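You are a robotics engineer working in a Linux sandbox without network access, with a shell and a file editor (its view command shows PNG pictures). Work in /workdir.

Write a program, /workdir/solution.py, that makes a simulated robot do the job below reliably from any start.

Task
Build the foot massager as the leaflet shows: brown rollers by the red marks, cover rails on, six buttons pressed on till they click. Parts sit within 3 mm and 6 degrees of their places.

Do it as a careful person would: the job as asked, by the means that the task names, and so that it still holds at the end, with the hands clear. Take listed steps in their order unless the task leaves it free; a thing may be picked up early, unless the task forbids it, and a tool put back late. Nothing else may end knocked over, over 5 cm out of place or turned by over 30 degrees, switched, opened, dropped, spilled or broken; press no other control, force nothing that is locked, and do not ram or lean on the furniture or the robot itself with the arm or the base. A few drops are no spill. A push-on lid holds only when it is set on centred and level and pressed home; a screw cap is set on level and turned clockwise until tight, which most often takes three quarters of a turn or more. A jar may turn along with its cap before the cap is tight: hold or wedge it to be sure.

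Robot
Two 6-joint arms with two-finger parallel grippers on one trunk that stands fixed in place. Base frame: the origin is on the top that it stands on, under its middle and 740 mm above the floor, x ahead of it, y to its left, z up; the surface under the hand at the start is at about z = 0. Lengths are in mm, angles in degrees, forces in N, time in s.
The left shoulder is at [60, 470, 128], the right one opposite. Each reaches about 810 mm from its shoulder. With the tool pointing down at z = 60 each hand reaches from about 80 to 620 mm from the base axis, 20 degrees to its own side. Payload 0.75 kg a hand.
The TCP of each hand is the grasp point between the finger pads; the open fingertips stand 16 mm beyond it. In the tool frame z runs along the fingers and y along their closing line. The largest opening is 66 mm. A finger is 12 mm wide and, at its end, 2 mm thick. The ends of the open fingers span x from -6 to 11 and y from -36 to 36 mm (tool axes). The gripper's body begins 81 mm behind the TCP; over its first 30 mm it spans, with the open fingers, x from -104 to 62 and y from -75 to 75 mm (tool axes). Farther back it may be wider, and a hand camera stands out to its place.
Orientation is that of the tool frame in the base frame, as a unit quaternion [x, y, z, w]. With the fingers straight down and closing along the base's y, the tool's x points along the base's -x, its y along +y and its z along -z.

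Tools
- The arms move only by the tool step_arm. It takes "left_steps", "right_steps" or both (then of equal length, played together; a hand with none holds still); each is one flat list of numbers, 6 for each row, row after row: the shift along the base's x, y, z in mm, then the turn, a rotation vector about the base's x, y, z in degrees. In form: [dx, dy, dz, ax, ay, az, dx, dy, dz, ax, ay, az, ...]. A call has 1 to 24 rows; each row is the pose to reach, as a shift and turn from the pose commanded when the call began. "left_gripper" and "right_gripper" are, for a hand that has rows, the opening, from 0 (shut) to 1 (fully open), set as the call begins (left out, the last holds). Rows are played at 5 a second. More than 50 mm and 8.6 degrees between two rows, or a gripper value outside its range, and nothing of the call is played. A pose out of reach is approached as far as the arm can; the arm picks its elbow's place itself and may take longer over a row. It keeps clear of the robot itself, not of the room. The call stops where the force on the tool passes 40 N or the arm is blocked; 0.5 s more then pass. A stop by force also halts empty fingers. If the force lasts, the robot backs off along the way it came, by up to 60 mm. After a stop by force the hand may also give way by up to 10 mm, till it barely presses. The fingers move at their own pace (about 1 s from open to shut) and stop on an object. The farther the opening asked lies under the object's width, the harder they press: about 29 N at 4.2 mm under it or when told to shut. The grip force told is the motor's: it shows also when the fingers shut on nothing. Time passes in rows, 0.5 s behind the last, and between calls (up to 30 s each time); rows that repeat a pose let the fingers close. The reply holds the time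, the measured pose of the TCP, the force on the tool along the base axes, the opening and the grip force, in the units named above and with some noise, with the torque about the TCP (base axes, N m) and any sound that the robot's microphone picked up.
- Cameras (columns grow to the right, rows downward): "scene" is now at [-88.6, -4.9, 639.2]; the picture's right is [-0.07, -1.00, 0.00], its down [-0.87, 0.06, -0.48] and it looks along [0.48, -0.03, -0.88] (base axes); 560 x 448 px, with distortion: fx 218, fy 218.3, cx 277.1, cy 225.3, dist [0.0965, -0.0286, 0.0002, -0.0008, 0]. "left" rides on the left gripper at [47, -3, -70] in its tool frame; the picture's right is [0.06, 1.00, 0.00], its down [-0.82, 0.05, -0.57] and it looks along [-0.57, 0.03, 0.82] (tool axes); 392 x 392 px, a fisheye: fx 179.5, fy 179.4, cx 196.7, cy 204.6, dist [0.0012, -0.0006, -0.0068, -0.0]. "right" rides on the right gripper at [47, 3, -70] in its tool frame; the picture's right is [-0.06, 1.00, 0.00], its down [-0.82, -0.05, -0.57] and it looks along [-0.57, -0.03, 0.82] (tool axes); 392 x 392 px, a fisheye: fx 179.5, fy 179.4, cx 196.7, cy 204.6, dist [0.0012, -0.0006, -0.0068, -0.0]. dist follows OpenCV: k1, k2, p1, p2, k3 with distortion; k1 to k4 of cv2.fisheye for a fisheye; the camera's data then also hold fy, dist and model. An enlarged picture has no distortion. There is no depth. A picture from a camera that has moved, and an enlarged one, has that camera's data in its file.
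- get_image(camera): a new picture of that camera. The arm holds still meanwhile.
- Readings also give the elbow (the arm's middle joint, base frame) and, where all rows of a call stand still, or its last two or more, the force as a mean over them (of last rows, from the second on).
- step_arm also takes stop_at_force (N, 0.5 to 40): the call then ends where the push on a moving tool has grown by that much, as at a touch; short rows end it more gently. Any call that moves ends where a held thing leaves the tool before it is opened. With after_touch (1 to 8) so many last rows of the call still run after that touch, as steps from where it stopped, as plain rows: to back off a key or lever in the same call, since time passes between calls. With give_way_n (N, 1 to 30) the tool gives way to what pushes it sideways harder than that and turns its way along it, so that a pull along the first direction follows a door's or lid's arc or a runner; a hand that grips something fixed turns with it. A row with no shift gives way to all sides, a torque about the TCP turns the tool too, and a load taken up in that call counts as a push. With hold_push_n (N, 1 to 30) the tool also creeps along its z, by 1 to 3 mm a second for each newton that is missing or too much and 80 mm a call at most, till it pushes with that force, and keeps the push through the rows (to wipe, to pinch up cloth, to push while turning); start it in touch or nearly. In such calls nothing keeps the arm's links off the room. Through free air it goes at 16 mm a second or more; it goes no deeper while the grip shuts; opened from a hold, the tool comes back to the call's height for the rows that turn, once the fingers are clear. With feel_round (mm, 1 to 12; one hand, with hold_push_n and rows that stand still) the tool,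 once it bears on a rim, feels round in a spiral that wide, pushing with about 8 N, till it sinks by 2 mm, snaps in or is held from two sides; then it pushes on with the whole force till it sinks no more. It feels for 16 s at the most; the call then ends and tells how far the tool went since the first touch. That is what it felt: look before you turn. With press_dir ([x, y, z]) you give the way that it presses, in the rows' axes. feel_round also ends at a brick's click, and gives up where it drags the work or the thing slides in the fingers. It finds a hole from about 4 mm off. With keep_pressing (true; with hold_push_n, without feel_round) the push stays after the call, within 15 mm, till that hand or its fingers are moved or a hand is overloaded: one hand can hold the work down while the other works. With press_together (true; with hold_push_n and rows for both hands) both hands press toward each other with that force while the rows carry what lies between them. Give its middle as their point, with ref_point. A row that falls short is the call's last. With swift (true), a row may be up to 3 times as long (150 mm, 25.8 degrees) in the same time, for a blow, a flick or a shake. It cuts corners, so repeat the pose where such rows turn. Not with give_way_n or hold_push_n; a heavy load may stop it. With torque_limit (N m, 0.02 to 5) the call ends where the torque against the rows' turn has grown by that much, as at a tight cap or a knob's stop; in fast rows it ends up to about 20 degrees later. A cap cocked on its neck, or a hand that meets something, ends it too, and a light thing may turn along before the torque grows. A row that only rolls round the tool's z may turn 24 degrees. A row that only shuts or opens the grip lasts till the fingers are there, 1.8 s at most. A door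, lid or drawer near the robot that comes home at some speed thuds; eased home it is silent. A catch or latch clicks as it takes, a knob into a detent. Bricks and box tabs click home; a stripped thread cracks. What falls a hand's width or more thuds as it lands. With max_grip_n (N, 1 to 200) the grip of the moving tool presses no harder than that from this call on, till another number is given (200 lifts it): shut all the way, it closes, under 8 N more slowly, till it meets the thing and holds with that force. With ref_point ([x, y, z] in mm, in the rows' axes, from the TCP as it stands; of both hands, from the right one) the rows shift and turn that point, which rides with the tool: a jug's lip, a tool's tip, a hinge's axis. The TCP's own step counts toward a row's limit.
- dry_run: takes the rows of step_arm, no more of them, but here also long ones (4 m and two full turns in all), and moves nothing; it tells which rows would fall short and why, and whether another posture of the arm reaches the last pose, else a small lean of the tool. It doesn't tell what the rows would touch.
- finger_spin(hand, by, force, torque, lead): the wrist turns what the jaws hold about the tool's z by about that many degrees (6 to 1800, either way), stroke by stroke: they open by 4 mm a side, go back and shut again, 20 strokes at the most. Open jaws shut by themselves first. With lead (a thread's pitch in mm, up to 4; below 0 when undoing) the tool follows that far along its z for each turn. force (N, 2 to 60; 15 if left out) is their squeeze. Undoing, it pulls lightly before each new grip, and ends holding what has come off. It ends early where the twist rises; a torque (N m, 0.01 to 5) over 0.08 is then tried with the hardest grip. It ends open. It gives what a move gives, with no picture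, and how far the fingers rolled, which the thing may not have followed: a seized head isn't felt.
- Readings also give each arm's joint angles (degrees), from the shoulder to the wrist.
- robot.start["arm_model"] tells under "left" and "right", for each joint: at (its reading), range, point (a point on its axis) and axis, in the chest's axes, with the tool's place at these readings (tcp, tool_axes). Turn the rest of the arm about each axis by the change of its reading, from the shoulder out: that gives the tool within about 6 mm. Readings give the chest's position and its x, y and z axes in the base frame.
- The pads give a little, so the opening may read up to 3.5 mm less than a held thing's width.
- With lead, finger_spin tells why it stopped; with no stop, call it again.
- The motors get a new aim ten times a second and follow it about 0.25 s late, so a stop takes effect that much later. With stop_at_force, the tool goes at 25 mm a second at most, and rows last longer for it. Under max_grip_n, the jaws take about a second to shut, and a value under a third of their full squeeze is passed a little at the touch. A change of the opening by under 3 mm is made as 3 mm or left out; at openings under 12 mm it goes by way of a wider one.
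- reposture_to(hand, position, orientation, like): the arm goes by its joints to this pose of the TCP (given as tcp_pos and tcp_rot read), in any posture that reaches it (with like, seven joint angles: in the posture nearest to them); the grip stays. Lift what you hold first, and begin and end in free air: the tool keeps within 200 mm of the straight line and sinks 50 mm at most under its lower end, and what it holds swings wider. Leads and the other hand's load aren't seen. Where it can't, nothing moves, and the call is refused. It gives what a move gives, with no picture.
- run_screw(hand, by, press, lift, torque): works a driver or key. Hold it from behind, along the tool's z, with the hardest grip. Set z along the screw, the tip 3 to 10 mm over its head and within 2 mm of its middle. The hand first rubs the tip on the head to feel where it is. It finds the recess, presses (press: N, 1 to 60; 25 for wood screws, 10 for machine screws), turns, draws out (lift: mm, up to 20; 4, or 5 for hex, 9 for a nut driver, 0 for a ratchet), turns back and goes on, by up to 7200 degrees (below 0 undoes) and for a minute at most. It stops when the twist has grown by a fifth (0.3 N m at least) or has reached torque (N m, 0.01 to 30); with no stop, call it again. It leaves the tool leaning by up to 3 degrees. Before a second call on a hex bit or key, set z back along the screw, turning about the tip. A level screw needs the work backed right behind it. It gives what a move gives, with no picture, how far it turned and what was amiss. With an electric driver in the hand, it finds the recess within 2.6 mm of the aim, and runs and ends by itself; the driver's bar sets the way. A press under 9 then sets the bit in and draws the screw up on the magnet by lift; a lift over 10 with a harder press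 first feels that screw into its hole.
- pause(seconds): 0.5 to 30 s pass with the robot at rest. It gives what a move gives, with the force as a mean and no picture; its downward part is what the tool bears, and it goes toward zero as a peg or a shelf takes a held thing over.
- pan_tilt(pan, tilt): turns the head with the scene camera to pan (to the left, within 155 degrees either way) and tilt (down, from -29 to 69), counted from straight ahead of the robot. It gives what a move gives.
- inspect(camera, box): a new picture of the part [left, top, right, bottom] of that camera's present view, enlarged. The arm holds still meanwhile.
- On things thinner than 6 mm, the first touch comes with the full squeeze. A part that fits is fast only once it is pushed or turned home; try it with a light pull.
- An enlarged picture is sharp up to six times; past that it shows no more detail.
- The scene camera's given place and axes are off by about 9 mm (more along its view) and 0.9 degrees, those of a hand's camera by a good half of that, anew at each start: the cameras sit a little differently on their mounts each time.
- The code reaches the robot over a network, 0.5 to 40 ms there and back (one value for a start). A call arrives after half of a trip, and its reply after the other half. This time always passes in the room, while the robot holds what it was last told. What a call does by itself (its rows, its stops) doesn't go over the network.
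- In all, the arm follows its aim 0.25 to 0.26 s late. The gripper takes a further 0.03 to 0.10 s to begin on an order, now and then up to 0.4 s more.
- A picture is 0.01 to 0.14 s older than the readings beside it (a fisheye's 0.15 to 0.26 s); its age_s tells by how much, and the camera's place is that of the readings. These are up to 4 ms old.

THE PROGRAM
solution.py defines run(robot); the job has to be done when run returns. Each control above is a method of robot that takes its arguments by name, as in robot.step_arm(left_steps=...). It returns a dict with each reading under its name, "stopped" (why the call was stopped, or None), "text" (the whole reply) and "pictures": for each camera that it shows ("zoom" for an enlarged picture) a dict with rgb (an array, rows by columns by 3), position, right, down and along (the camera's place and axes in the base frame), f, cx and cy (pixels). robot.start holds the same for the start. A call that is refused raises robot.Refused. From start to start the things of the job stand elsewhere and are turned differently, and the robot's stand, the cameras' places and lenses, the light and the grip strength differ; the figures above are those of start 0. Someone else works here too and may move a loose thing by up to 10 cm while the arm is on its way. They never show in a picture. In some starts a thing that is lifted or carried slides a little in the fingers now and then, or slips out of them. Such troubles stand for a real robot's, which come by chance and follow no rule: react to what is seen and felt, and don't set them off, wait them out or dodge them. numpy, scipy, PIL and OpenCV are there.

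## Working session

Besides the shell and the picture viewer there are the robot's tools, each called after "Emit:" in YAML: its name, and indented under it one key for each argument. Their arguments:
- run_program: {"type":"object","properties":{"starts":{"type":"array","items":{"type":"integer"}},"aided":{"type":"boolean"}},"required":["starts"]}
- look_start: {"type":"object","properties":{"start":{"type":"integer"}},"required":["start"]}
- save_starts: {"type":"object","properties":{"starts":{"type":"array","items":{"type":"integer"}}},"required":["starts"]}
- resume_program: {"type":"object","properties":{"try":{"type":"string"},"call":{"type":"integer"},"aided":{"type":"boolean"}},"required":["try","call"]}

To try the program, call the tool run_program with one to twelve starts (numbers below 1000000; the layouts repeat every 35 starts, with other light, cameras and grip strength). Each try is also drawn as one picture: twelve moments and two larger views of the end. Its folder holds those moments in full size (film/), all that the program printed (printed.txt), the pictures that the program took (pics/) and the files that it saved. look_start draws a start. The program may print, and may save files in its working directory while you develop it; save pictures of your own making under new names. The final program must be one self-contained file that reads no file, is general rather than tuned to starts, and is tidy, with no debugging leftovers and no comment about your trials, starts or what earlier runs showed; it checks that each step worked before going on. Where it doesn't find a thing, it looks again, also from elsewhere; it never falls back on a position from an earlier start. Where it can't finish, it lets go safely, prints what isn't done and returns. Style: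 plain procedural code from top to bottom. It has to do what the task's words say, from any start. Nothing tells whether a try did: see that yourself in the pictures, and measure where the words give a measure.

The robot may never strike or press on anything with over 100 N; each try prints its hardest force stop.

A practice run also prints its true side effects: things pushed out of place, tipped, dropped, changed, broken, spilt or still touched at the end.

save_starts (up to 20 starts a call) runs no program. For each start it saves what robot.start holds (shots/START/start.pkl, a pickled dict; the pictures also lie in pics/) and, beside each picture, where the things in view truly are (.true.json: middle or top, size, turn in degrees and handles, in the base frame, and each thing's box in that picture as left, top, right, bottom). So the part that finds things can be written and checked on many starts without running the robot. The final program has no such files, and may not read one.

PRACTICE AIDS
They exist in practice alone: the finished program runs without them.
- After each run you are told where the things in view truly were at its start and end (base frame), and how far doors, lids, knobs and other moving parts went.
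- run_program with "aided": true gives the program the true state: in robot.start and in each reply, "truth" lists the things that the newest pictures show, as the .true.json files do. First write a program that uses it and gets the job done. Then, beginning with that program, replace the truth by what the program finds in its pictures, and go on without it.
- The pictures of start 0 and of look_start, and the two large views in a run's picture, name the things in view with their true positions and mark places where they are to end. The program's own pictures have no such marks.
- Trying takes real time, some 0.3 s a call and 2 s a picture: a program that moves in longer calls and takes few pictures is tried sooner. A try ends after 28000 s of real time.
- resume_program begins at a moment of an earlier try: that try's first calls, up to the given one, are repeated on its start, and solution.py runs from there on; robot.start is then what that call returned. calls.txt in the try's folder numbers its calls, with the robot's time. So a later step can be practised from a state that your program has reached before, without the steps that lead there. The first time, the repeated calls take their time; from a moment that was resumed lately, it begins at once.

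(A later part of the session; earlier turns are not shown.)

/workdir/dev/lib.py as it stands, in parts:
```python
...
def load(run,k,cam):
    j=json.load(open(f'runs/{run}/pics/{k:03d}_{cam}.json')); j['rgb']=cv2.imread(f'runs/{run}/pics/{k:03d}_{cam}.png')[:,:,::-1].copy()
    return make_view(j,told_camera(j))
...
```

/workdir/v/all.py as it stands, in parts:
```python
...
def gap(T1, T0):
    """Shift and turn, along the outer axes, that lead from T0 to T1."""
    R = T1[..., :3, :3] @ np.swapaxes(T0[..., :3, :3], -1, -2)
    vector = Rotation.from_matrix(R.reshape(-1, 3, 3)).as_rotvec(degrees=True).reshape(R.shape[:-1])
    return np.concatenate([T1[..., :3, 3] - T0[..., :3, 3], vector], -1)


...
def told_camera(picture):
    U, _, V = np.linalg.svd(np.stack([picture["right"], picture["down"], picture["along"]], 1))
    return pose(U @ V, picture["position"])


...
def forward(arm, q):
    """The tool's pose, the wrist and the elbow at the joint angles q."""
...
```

View /workdir/v/a.png

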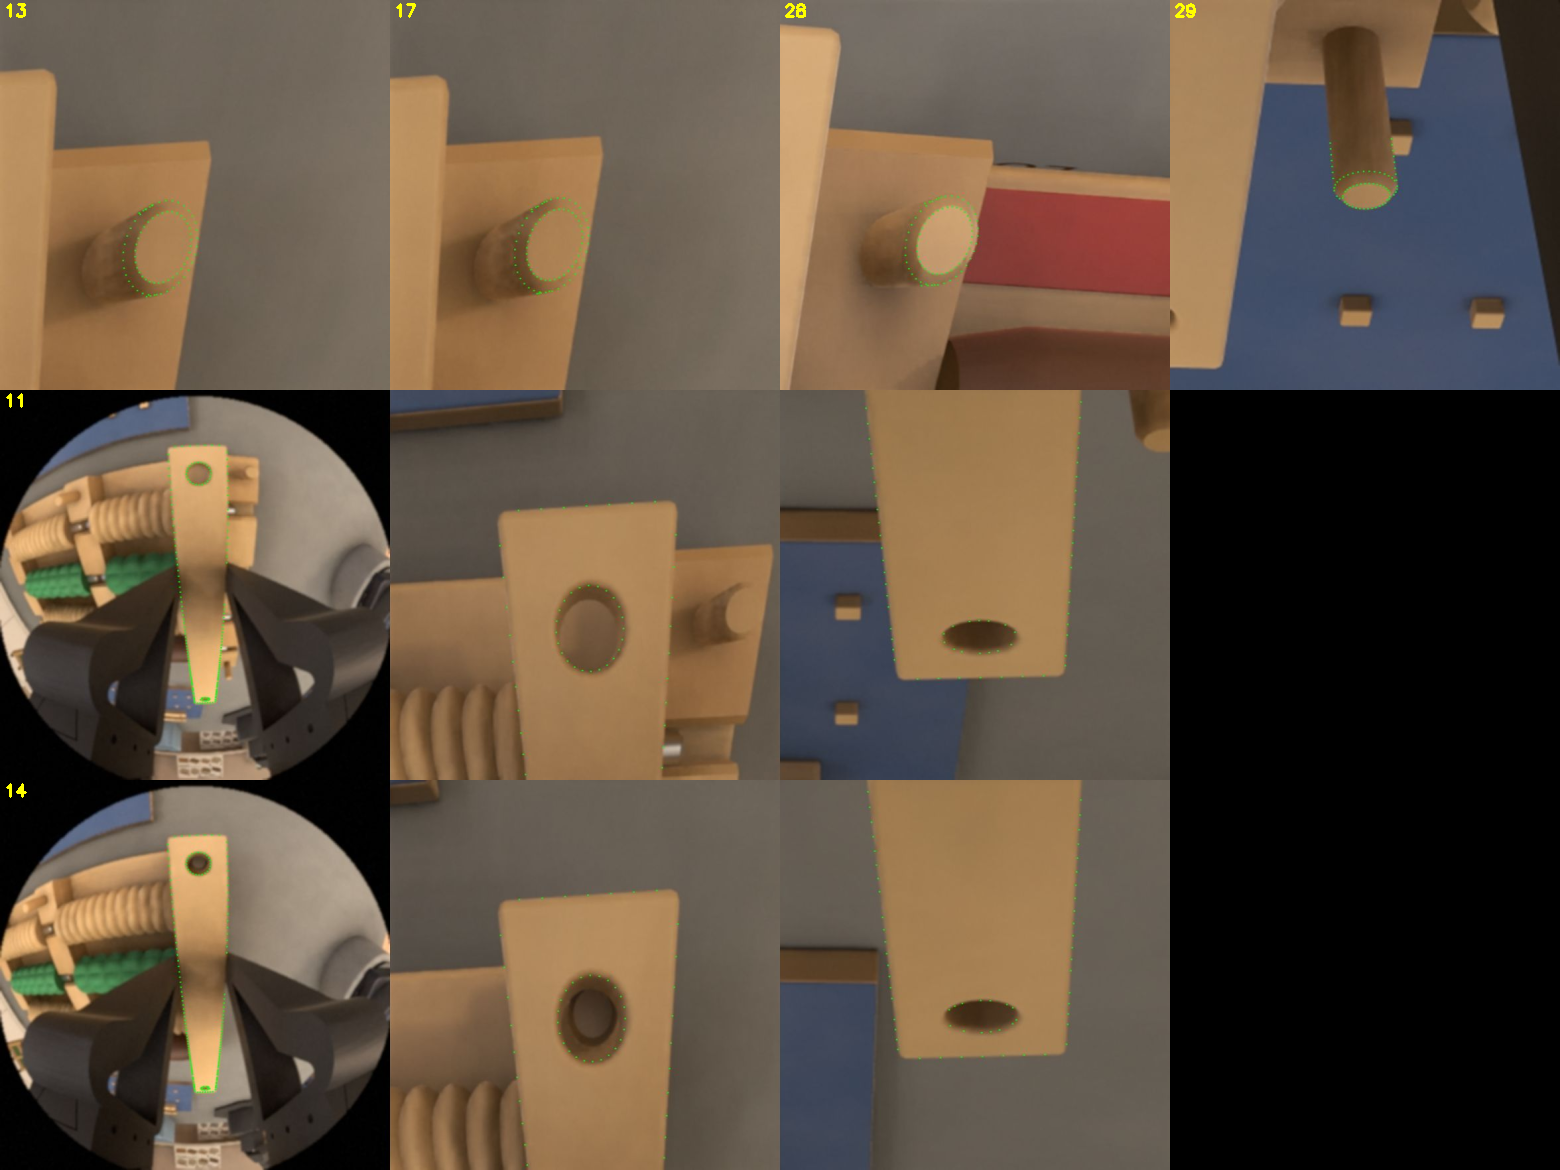

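```bash
cd /workdir; cat > dev/s3.py <<'E'
exec(open('/workdir/dev/lib.py').read())
for run in sys.argv[1:]:
    L=pickle.load(open(f'runs/{run}/lags.pkl','rb')); W=pickle.load(open(f'runs/{run}/log.pkl','rb'))[1]
    arms={a['hand']:a for a in W['arms']}; D={}
    for x in L:
        for cam in (x[1],'zoom'):
            f=f'runs/{run}/pics/{x[0]+1:03d}_{cam}.json'
            if os.path.exists(f):
                j=json.load(open(f)); a=arms[x[1]]; T=forward(a,x[3])[0]; C=told_camera(j)@inv(a['told mount'])
                d=gap(inv(T)@C,np.eye(4))
                if norm(d)<10: D.setdefault((x[1],cam,str(x[6]),'loaded' if norm(x[4])>7 else 'free'),[]).append(d)
    for k,v in sorted(D.items()): print(run,k,len(v),np.mean(v,0),np.std(v,0)[:3])
E
python3 dev/s3.py 026_start83 026_start101| sed 's/  */ /g; s/\[ /[/g'; ls runs/026_start83/pics | head -5; sed -n 470,480p runs/026_start83/calls.txt | cut -c1-200
```

```text
026_start83 ('left', 'left', 'None', 'free') 1 [-1.48 0.5 -1.36 0.14 -1.3 0.46] [0. 0. 0.]
026_start83 ('left', 'left', 'rail', 'free') 8 [-1.21 0.75 -3.39 0.12 -0.61 0.12] [1.93 1.15 1.75]
026_start83 ('left', 'left', 'rail', 'loaded') 2 [0.21 -0.58 -4.04 1.06 -0.56 0.25] [0.8 1.51 0.61]
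026_start83 ('left', 'zoom', 'None', 'loaded') 1 [-1.7 0.79 3.27 0.39 -0.74 0.64] [0. 0. 0.]
026_start83 ('left', 'zoom', 'rail', 'free') 15 [-0.86 0.59 -4.21 0.35 -0.47 0.16] [1.28 2.05 1.56]
026_start83 ('left', 'zoom', 'rail', 'loaded') 3 [0.65 1.04 -4.26 0.34 -0.24 -0.07] [0.81 1.12 3.05]
026_start101 ('left', 'zoom', 'button', 'free') 1 [-1.81 -2.38 8.55 0.08 -0.45 0.22] [0. 0. 0.]
000_left.json
000_left.png
000_right.json
000_right.png
000_scene.json
470 717.1 s step_arm
471 718.4 s step_arm
472 719.7 s step_arm
473 721.1 s step_arm
474 722.4 s step_arm
475 723.8 s step_arm
476 723.8 s get_image
477 723.8 s inspect
478 723.9 s inspect
479 725.5 s step_arm
480 727.2 s step_arm
```

```bash
cd /workdir; cat runs/026_start83/pics/100_*.json | tr -d ' \n' | cut -c1-600; echo; ls runs/026_start83/pics | grep -c png;  grep -c "inspect\|get_image" runs/026_start83/calls.txt; head -5 runs/026_start83/calls.txt; ls runs/026_start83/pics | sed -n 5,20p | tr '\n' ' '
```

```text
398
395
1 1.3 s pan_tilt
2 5.2 s step_arm
3 7.5 s step_arm
4 7.5 s get_image
5 8.1 s inspect
000_scene.json 000_scene.png 005_scene.json 005_scene.png 006_zoom.json 006_zoom.png 007_zoom.json 007_zoom.png 008_zoom.json 008_zoom.png 009_zoom.json 009_zoom.png 010_zoom.json 010_zoom.png 013_left.json 013_left.png cat: 'runs/026_start83/pics/100_*.json': No such file or directory
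```

```bash
cd /workdir; sed -i 's/x\[0\]+1:03d/x[0]+2:03d/' dev/s3.py; python3 dev/s3.py 026_start83 026_start101| sed 's/  */ /g; s/\[ /[/g' | cut -c5-
```

```text
start83 ('left', 'left', 'rail', 'free') 7 [-1.16 0.37 -3.37 0.37 -0.61 0.05] [1.9 1.71 1.77]
start83 ('left', 'left', 'rail', 'loaded') 2 [0.53 2.1 -5.05 -0.02 -0.44 -0.1 ] [0.11 0.1 0.91]
start83 ('left', 'zoom', 'None', 'free') 2 [-0.73 -0.4 -1.93 -0.02 -0.82 0.73] [0.75 0.9 0.57]
start83 ('left', 'zoom', 'None', 'loaded') 1 [-1.7 0.79 3.27 0.39 -0.74 0.64] [0. 0. 0.]
start83 ('left', 'zoom', 'rail', 'free') 15 [-1.09 0.54 -3.41 0.2 -0.55 0.17] [1.68 1.48 1.46]
start83 ('left', 'zoom', 'rail', 'loaded') 4 [0.64 0.55 -5.23 0.75 -0.48 0.1 ] [0.85 1.66 1.27]
```

```bash
cd /workdir; cat runs/026_start83/pics/013_left.json | tr -d ' \n' | cut -c1-700; echo; ls runs/026_start83/pics | grep png | sort -n | tail -n 3; grep "inspect\|get_image" runs/026_start83/calls.txt | tail -n 2; python3 - <<'E'
import pickle
L=pickle.load(open('/workdir/runs/026_start83/lags.pkl','rb')); print([x[0] for x in L[:20]], len(L))
E
sed -n 8,20p runs/026_start83/calls.txt | tr '\n' ';'
```

```text
{"position":[307.1,-5.6,258.7],"right":[-0.998,-0.0606,0.0222],"down":[-0.0526,0.9631,0.2639],"along":[-0.0373,0.2621,-0.9644],"f":179.5,"cx":196.7,"cy":204.6,"fy":179.4,"dist":[0.0012,-0.0006,-0.0068,-0.0],"model":"fisheye","age_s":0.211}

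1108_zoom.png
1109_zoom.png
1110_zoom.png
1055 1470.2 s inspect
1056 1477.6 s inspect
[2, 3, 10, 12, 15, 17, 20, 22, 25, 27, 29, 31, 33, 35, 36, 38, 40, 53, 55, 56] 637
8 8.2 s inspect;9 8.8 s inspect;10 20.4 s step_arm;11 20.4 s get_image;12 23.0 s step_arm;13 23.0 s get_image;14 29.0 s step_arm;15 30.3 s step_arm;16 30.3 s get_image;17 32.6 s step_arm;18 32.6 s get_image;19 38.5 s step_arm;20 40.4 s step_arm;
```

```bash
cd /workdir; cat >> dev/lib.py <<'E'
def pic_files(run):
    fs=sorted((f for f in glob.glob(f'runs/{run}/pics/*.json') if not os.path.basename(f).startswith('000_')),key=lambda f:int(os.path.basename(f).split('_')[0]))
    cs=[int(l.split()[0]) for l in open(f'runs/{run}/calls.txt') if 'inspect' in l or 'get_image' in l]
    return dict(zip(cs[::-1],fs[::-1]))
E
cat > dev/s3.py <<'E'
exec(open('/workdir/dev/lib.py').read())
for run in sys.argv[1:]:
    L=pickle.load(open(f'runs/{run}/lags.pkl','rb')); W=pickle.load(open(f'runs/{run}/log.pkl','rb'))[1]
    arms={a['hand']:a for a in W['arms']}; D={}; F=pic_files(run)
    for x in L:
        if x[0]+1 in F:
                f=F[x[0]+1]; j=json.load(open(f)); a=arms[x[1]]; T=forward(a,x[3])[0]; C=told_camera(j)@inv(a['told mount'])
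                d=gap(inv(T)@C,np.eye(4))
                if norm(d)<10: D.setdefault((x[1],str(x[6]) if x[6] in('rail','button',None) else 'roller','loaded' if norm(x[4])>7 else 'free'),[]).append(d)
    for k,v in sorted(D.items()): print(run,k,len(v),np.mean(v,0),np.std(v,0))
E
python3 dev/s3.py 026_start83 026_start101| sed 's/  */ /g; s/\[ /[/g' | cut -c5-
```

```text
start83 ('left', 'None', 'free') 18 [-0.44 0.52 -0.06 0.04 -0.01 0.05] [0.49 0.57 0.2 0.1 0.09 0.05]
start83 ('left', 'None', 'loaded') 8 [-0.2 0.9 -0.14 0.07 -0.05 0.05] [0.47 0.61 0.09 0.09 0.1 0.05]
start83 ('left', 'button', 'free') 3 [0.04 0.86 -0.03 0.03 -0.13 0.02] [0.36 0.51 0.09 0.09 0.11 0.02]
start83 ('left', 'rail', 'free') 11 [-0.68 0.2 -0.02 0.08 0.09 0.09] [0.37 0.16 0.25 0.06 0.06 0.03]
start83 ('left', 'rail', 'loaded') 14 [-0.92 0.3 0.07 0.08 0.07 0.06] [0.1 0.16 0.16 0.05 0.04 0.03]
start83 ('left', 'roller', 'free') 10 [-0.52 0.72 -0.14 0.09 -0.02 0.05] [0.54 0.63 0.2 0.13 0.1 0.04]
start83 ('left', 'roller', 'loaded') 6 [-0.59 1.19 -0.07 0.13 -0.08 0.05] [0.31 0.41 0.19 0.11 0.06 0.05]
start83 ('right', 'None', 'free') 34 [-0.32 -0.21 -0.06 0.09 -0.03 -0.07] [0.53 0.47 0.2 0.1 0.08 0.04]
start83 ('right', 'None', 'loaded') 8 [0.18 -0.41 0.2 0.09 0.08 -0.06] [0.6 0.43 0.2 0.08 0.08 0.05]
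start83 ('right', 'button', 'free') 16 [0.4 -0.16 0.2 0.05 0.05 -0.1 ] [0.37 0.46 0.19 0.07 0.09 0.05]
start83 ('right', 'button', 'loaded') 4 [0.76 -0.37 0.34 0.12 0.17 -0.09] [0.25 0.1 0.15 0.02 0.07 0.04]
start83 ('right', 'rail', 'free') 7 [-0.68 -0.31 -0.09 0.15 -0.13 -0.08] [0.37 0.2 0.15 0.08 0.08 0.04]
start83 ('right', 'rail', 'loaded') 3 [-0.95 -0.26 -0.14 0.17 -0.1 -0.01] [0.11 0.08 0.06 0.03 0.05 0.03]
start83 ('right', 'roller', 'free') 12 [-0.39 -0.87 -0.07 0.21 -0.01 -0.06] [0.33 0.42 0.14 0.08 0.09 0.05]
start83 ('right', 'roller', 'loaded') 4 [-0.49 -1.05 0.03 0.3 0.03 -0.06] [0.03 0.12 0.2 0.03 0.02 0.02]
start101 ('left', 'None', 'free') 76 [0.66 0.06 -0.27 -0.09 -0.15 -0.01] [0.52 0.76 0.31 0.07 0.09 0.05]
start101 ('left', 'None', 'loaded') 7 [1.02 -0.46 -0.36 -0.12 -0.13 -0. ] [0.75 0.7 0.3 0.08 0.08 0.05]
start101 ('left', 'button', 'free') 47 [1.12 -0.03 -0.15 -0.12 -0.17 -0.03] [0.74 0.73 0.44 0.07 0.09 0.05]
start101 ('left', 'button', 'loaded') 8 [1.46 -0.13 -0.43 -0.16 -0.23 -0.01] [0.62 0.59 0.46 0.09 0.04 0.07]
start101 ('left', 'rail', 'free') 7 [-0.08 -0.26 -0.17 -0.05 -0.08 -0.02] [0.12 0.13 0.15 0.03 0.05 0.04]
start101 ('left', 'rail', 'loaded') 1 [-0.11 -0.18 -0.2 -0.12 -0.12 0.01] [0. 0. 0. 0. 0. 0.]
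start101 ('left', 'roller', 'free') 14 [1.03 0.71 -0.31 -0.07 -0.22 0. ] [0.13 0.56 0.1 0.06 0.06 0.05]
start101 ('left', 'roller', 'loaded') 2 [0.89 0.71 -0.1 -0.08 -0.23 -0.02] [0.15 0.22 0.24 0.02 0.01 0.01]
start101 ('right', 'None', 'free') 49 [0.24 0.84 -0.07 0. -0.07 0.01] [0.61 0.47 0.27 0.08 0.06 0.05]
start101 ('right', 'None', 'loaded') 5 [-0.6 0.98 -0.38 -0. -0.14 0.02] [0.29 0.6 0.18 0.05 0.15 0.04]
start101 ('right', 'button', 'free') 24 [0.26 1.08 -0.14 -0. -0.1 0.01] [0.57 0.49 0.26 0.09 0.09 0.05]
start101 ('right', 'button', 'loaded') 4 [-0.26 1.23 -0.45 -0.01 -0.15 0.01] [0.44 0.26 0.24 0.02 0.07 0.07]
start101 ('right', 'rail', 'free') 4 [-0.17 0.3 -0.33 0.1 -0.03 -0.02] [0.05 0.12 0.15 0.04 0.03 0.05]
start101 ('right', 'roller', 'free') 13 [0.17 1.18 -0.23 -0.04 -0.1 0.01] [0.41 0.33 0.16 0.07 0.06 0.04]
start101 ('right', 'roller', 'loaded') 3 [0.45 1.36 -0.36 -0.1 -0.03 0.01] [0.06 0.16 0.11 0.01 0.05 0.06]
```

```bash
cd /workdir; cat > dev/s3.py <<'E'
exec(open('/workdir/dev/lib.py').read())
for run in sys.argv[1:]:
    L=pickle.load(open(f'runs/{run}/lags.pkl','rb')); W=pickle.load(open(f'runs/{run}/log.pkl','rb'))[1]
    arms={a['hand']:a for a in W['arms']}; D={}; F=pic_files(run)
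    for x in L:
        if x[0]+1 in F:
                f=F[x[0]+1]; j=json.load(open(f)); a=arms[x[1]]; T=forward(a,x[3])[0]; C=told_camera(j)@inv(a['told mount'])
                d=gap(C,T)
                if norm(d)<10: D.setdefault(x[1],[]).append((T[:3,:3],d))
    for k,v in sorted(D.items()):
        A=np.concatenate([np.c_[np.eye(3),R] for R,d in v])
        for s in (slice(0,3),slice(3,6)):
            b=np.concatenate([d[s] for R,d in v]); x=np.linalg.lstsq(A,b,rcond=None)[0]
            print(run,k,len(v),'base',x[:3],'tool',x[3:],'res',(b-A@x).reshape(-1,3).std(0),'max %.2f'%abs(b-A@x).max())
E
python3 dev/s3.py 026_start83 026_start101 026_start94| sed 's/  */ /g; s/\[ /[/g' | cut -c5-; grep -rn "get_image" dev/*.py | head -5; python3 - <<'E'
import pickle,glob
for f in glob.glob('/workdir/runs/011_start0/*.pkl'):
    L=pickle.load(open(f,'rb')); print(f,type(L))
    for x in L[:60] if isinstance(L,list) else []:
        for y in (x if isinstance(x,(list,tuple)) else [x]):
            if isinstance(y,dict) and y.get('pictures'): print(list(y), y.get('text','')[:300]); raise SystemExit
E
```

```text
start83 left 70 base [-0.51 -0.58 0.15] tool [-0.29 0.76 0.11] res [0.14 0.14 0.19] max 0.52
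start83 left 70 base [0.14 -0.01 -0.13] tool [0.07 -0.05 -0.08] res [0.04 0.04 0.04] max 0.11
start83 right 88 base [-0.27 0.63 0.89] tool [-0.23 -0.47 0.83] res [0.14 0.14 0.16] max 0.40
start83 right 88 base [0.13 -0.01 -0.02] tool [0.14 0.01 -0.08] res [0.05 0.04 0.04] max 0.14
start101 left 162 base [1.1 -0.01 0.36] tool [1.06 -0.25 0.16] res [0.16 0.16 0.17] max 0.49
start101 left 162 base [-0.07 0.08 -0.01] tool [-0.14 -0.16 -0.03] res [0.04 0.04 0.05] max 0.11
start101 right 102 base [-0.33 -0.71 1.18] tool [-0.38 0.99 0.9 ] res [0.14 0.15 0.15] max 0.41
start101 right 102 base [-0.06 0.09 -0. ] tool [0.02 -0.14 0.01] res [0.05 0.05 0.05] max 0.13
start94 left 70 base [-0.09 0.85 0.26] tool [-0. -0.88 0.24] res [0.15 0.15 0.18] max 0.49
start94 left 70 base [0.08 0.04 -0.01] tool [0.13 -0.02 0. ] res [0.05 0.04 0.05] max 0.12
start94 right 98 base [0.33 -0.06 0.8 ] tool [0.4 0.15 0.58] res [0.16 0.16 0.15] max 0.45
start94 right 98 base [0.08 0.04 -0.02] tool [0.13 -0.07 0.01] res [0.04 0.05 0.05] max 0.12
dev/base.py:29:def pic(robot,c,tag=''): return note(robot.get_image(camera=c),tag)
dev/e4.py:38:    p=note(robot.get_image(camera='scene'),'scene')['pictures']['scene']; C=inv(told_camera(p))
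dev/e4.py:48:        note(robot.get_image(camera=h),'park')
dev/e4.py:57:            go(a,q); note(robot.get_image(camera=h),'cal'); k+=1
dev/e4.py:60:            go(a,a['q'],hold=4,**{h+'_gripper':g}); note(robot.get_image(camera=h),'fing')
/workdir/runs/011_start0/log.pkl <class 'list'>
['stopped', 'text', 'time_s', 'left_tcp_pos', 'left_tcp_rot', 'left_wrist_force', 'left_ft_torque', 'left_opening', 'left_finger_force', 'left_joint angles', 'left_elbow', 'right_tcp_pos', 'right_tcp_rot', 'right_wrist_force', 'right_ft_torque', 'right_opening', 'right_finger_force', 'right_joint angles', 'right_elbow', 'chest position', 'chest axes', 'head pan, tilt', 'truth', 'pictures', 'arm_model'] time_s: 0.0
left_tcp_pos: [288.3, 15.0, 217.9]
left_tcp_rot: [0.002, 1.0, 0.008, -0.003]
left_wrist_force: [0.3, -0.1, 0.3]
left_ft_torque: [0.02, 0.06, 0.0]
left_opening: 66.0
left_finger_force: 0.0
left_joint angles: [63.3, 35.6, 0.0, 38.8, 0.0, 106.5, 63.1]
left_elbow: [159.9, 271.0, 336.9]
right
```

```bash
cd /workdir && ls && wc -l src/*.py && cat mk.sh && cat src/00_head.py
```

```text
__pycache__
dev
mk.sh
old
pics
runs
shots
solution.py
src
start0
tools.py
v
   50 src/00_head.py
   63 src/10_geometry.py
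  169 src/20_shapes.py
  202 src/30_edges.py
  163 src/40_arm.py
  158 src/50_survey.py
  385 src/60_room.py
  162 src/70_plan.py
  405 src/80_job.py
 1757 total
#!/bin/sh
cd /workdir; if [ "$1" = final ]; then cat src/*.py > solution.py; else cat src/*.py dev/tail.py $1 > solution.py; fi; python3 -m py_compile solution.py
"""Builds the foot massager: eight rollers into the frame, three rails over them, six buttons on the pegs.

Lengths are in mm and angles in degrees. A pose is a 4 x 4 matrix. A thing is a dict with its kind and
its pose. The own x of a roller, rail or button runs along its length or axis (a button's from the hole
to the dome). The frame's own x runs along the rollers, and its red marks lie towards its own -y.
"""
import itertools

import cv2
import numpy as np
from numpy.linalg import inv, norm
from scipy.optimize import least_squares
from scipy.spatial.transform import Rotation

ROWS = ("smooth", "ribbed", "green", "ribbed")
NAMES = {"smooth": "brown roller", "ribbed": "ribbed roller", "green": "green roller", "rail": "cover rail",
         "button": "button"}
ROLLERS = ("smooth", "ribbed", "green")
WALLS, SLOTS, PEGS = (-111.3, 0.0, 111.3), (-68.25, -22.75, 22.75, 68.25), (-93.2, 93.2)
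PLATE_TOP, SLOT_FLOOR, AXLE_HEIGHT, WALL_TOP, PEG_TOP = 11.6, 26.3, 30.4, 35.6, 57.0

SHOULDER, UPPER_ARM, FOREARM, WRIST_TO_TOOL = (60.0, 470.0, 128.0), (59.5, 0.0, 300.0), 300.0, 199.7
LOWEST, HIGHEST = np.array([-165, -95, 30, -120, 12, -167]), np.array([165, 67, 171, 120, 122, 167])
SAG, PLAY = np.array([0, -0.87, -0.27, 0, -0.07, 0]), np.array([0.2, 0.85, 0.5, 0.22, 0.25, 0.3])
HEAD_POSES = ((0, 60), (0, 60), (8, 56), (-8, 64))
PARK, TRAVEL_HEIGHT = (260, 420, 280), 85
UP = np.array([0.0, 0.0, 1.0])
DOWN = np.diag([-1.0, 1.0, -1.0])
RESTING = {"smooth": 15.7, "ribbed": 15.7, "green": 15.7, "rail": 6.0, "button": 9.0}
WIDTHS = {"smooth": 31.5, "ribbed": 31.5, "green": 31.5, "rail": 22.0, "button": 21.0}
UPRIGHT = dict.fromkeys(RESTING, np.eye(3)) | {"button": np.array([[0, 0, -1], [0, 1, 0], [1, 0, 0.0]])}
REDNESS = {"smooth": 0.7, "ribbed": 0.7, "green": -0.7, "rail": 0.7, "button": 0.7, "axle": -0.7, "mat": -0.7}
GATES = {"smooth": 21.5, "ribbed": 21.5, "green": 21.5, "rail": 23.5, "button": 11.0}
ASIDE = dict.fromkeys(ROLLERS, (0, 0, 0)) | {"rail": (0, 26, 0), "button": (-20, 0, 0)}
GUIDED = dict.fromkeys(ROLLERS, 9.0) | {"rail": 18.0, "button": 5.5}
ENTERED = dict.fromkeys(ROLLERS, 10.0) | {"rail": 16.0, "button": 4.5}
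RECOGNISED = dict.fromkeys(ROLLERS, 0.33) | {"rail": 0.5, "button": 0.75}
AIMS = dict.fromkeys(ROLLERS, (1.3, 1.3, 0.4, 0.4, 0.4, 1)) | {"rail": (1.6, 1.6, 0.4, 0.6, 0.6, 3),
                                                               "button": (1.5, 1.5, 0.4, 0.3, 0.3, 0.05)}
MISSES = ((0, 0, 0), (0, 0, 0), (1.3, 0, 0), (-1.3, 0, 0), (0, 1.2, 0), (0, -1.2, 0), (0, 0, 0))
DEPTHS = dict.fromkeys(ROLLERS, (4, 6, 10.5)) | {"rail": (10.5, 12.5), "button": (10, 11.5)}
OFF_CENTRE = dict.fromkeys(ROLLERS, {0: 0, -22: 5, 22: 5, -52: 7, 52: 7}) | {"rail": {-45.5: 0, 0: 0.7, 45.5: 5},
                                                                                "button": {0: 0}}
SQUEEZES = ((11, 0, 0), (7, 0, 4), (5, 1, 8), (4, 3, 13), (4, 6, 19))
FINGER_MIDDLE, RELAY, CARE = 3.6, 3.0, 1.5
LEAFLET_HALF, MAT_HALF, BASKET_HALF, TABLE_HALF = (3, 214, 153), (145, 105, 4), (147, 106, 44), (398, 610, 0)
CELL = 2.5
CELLS = np.stack(np.meshgrid(np.arange(-50, 770, CELL), np.arange(-520, 620, CELL), 0, indexing="ij"), -1)[:, :, 0]
```

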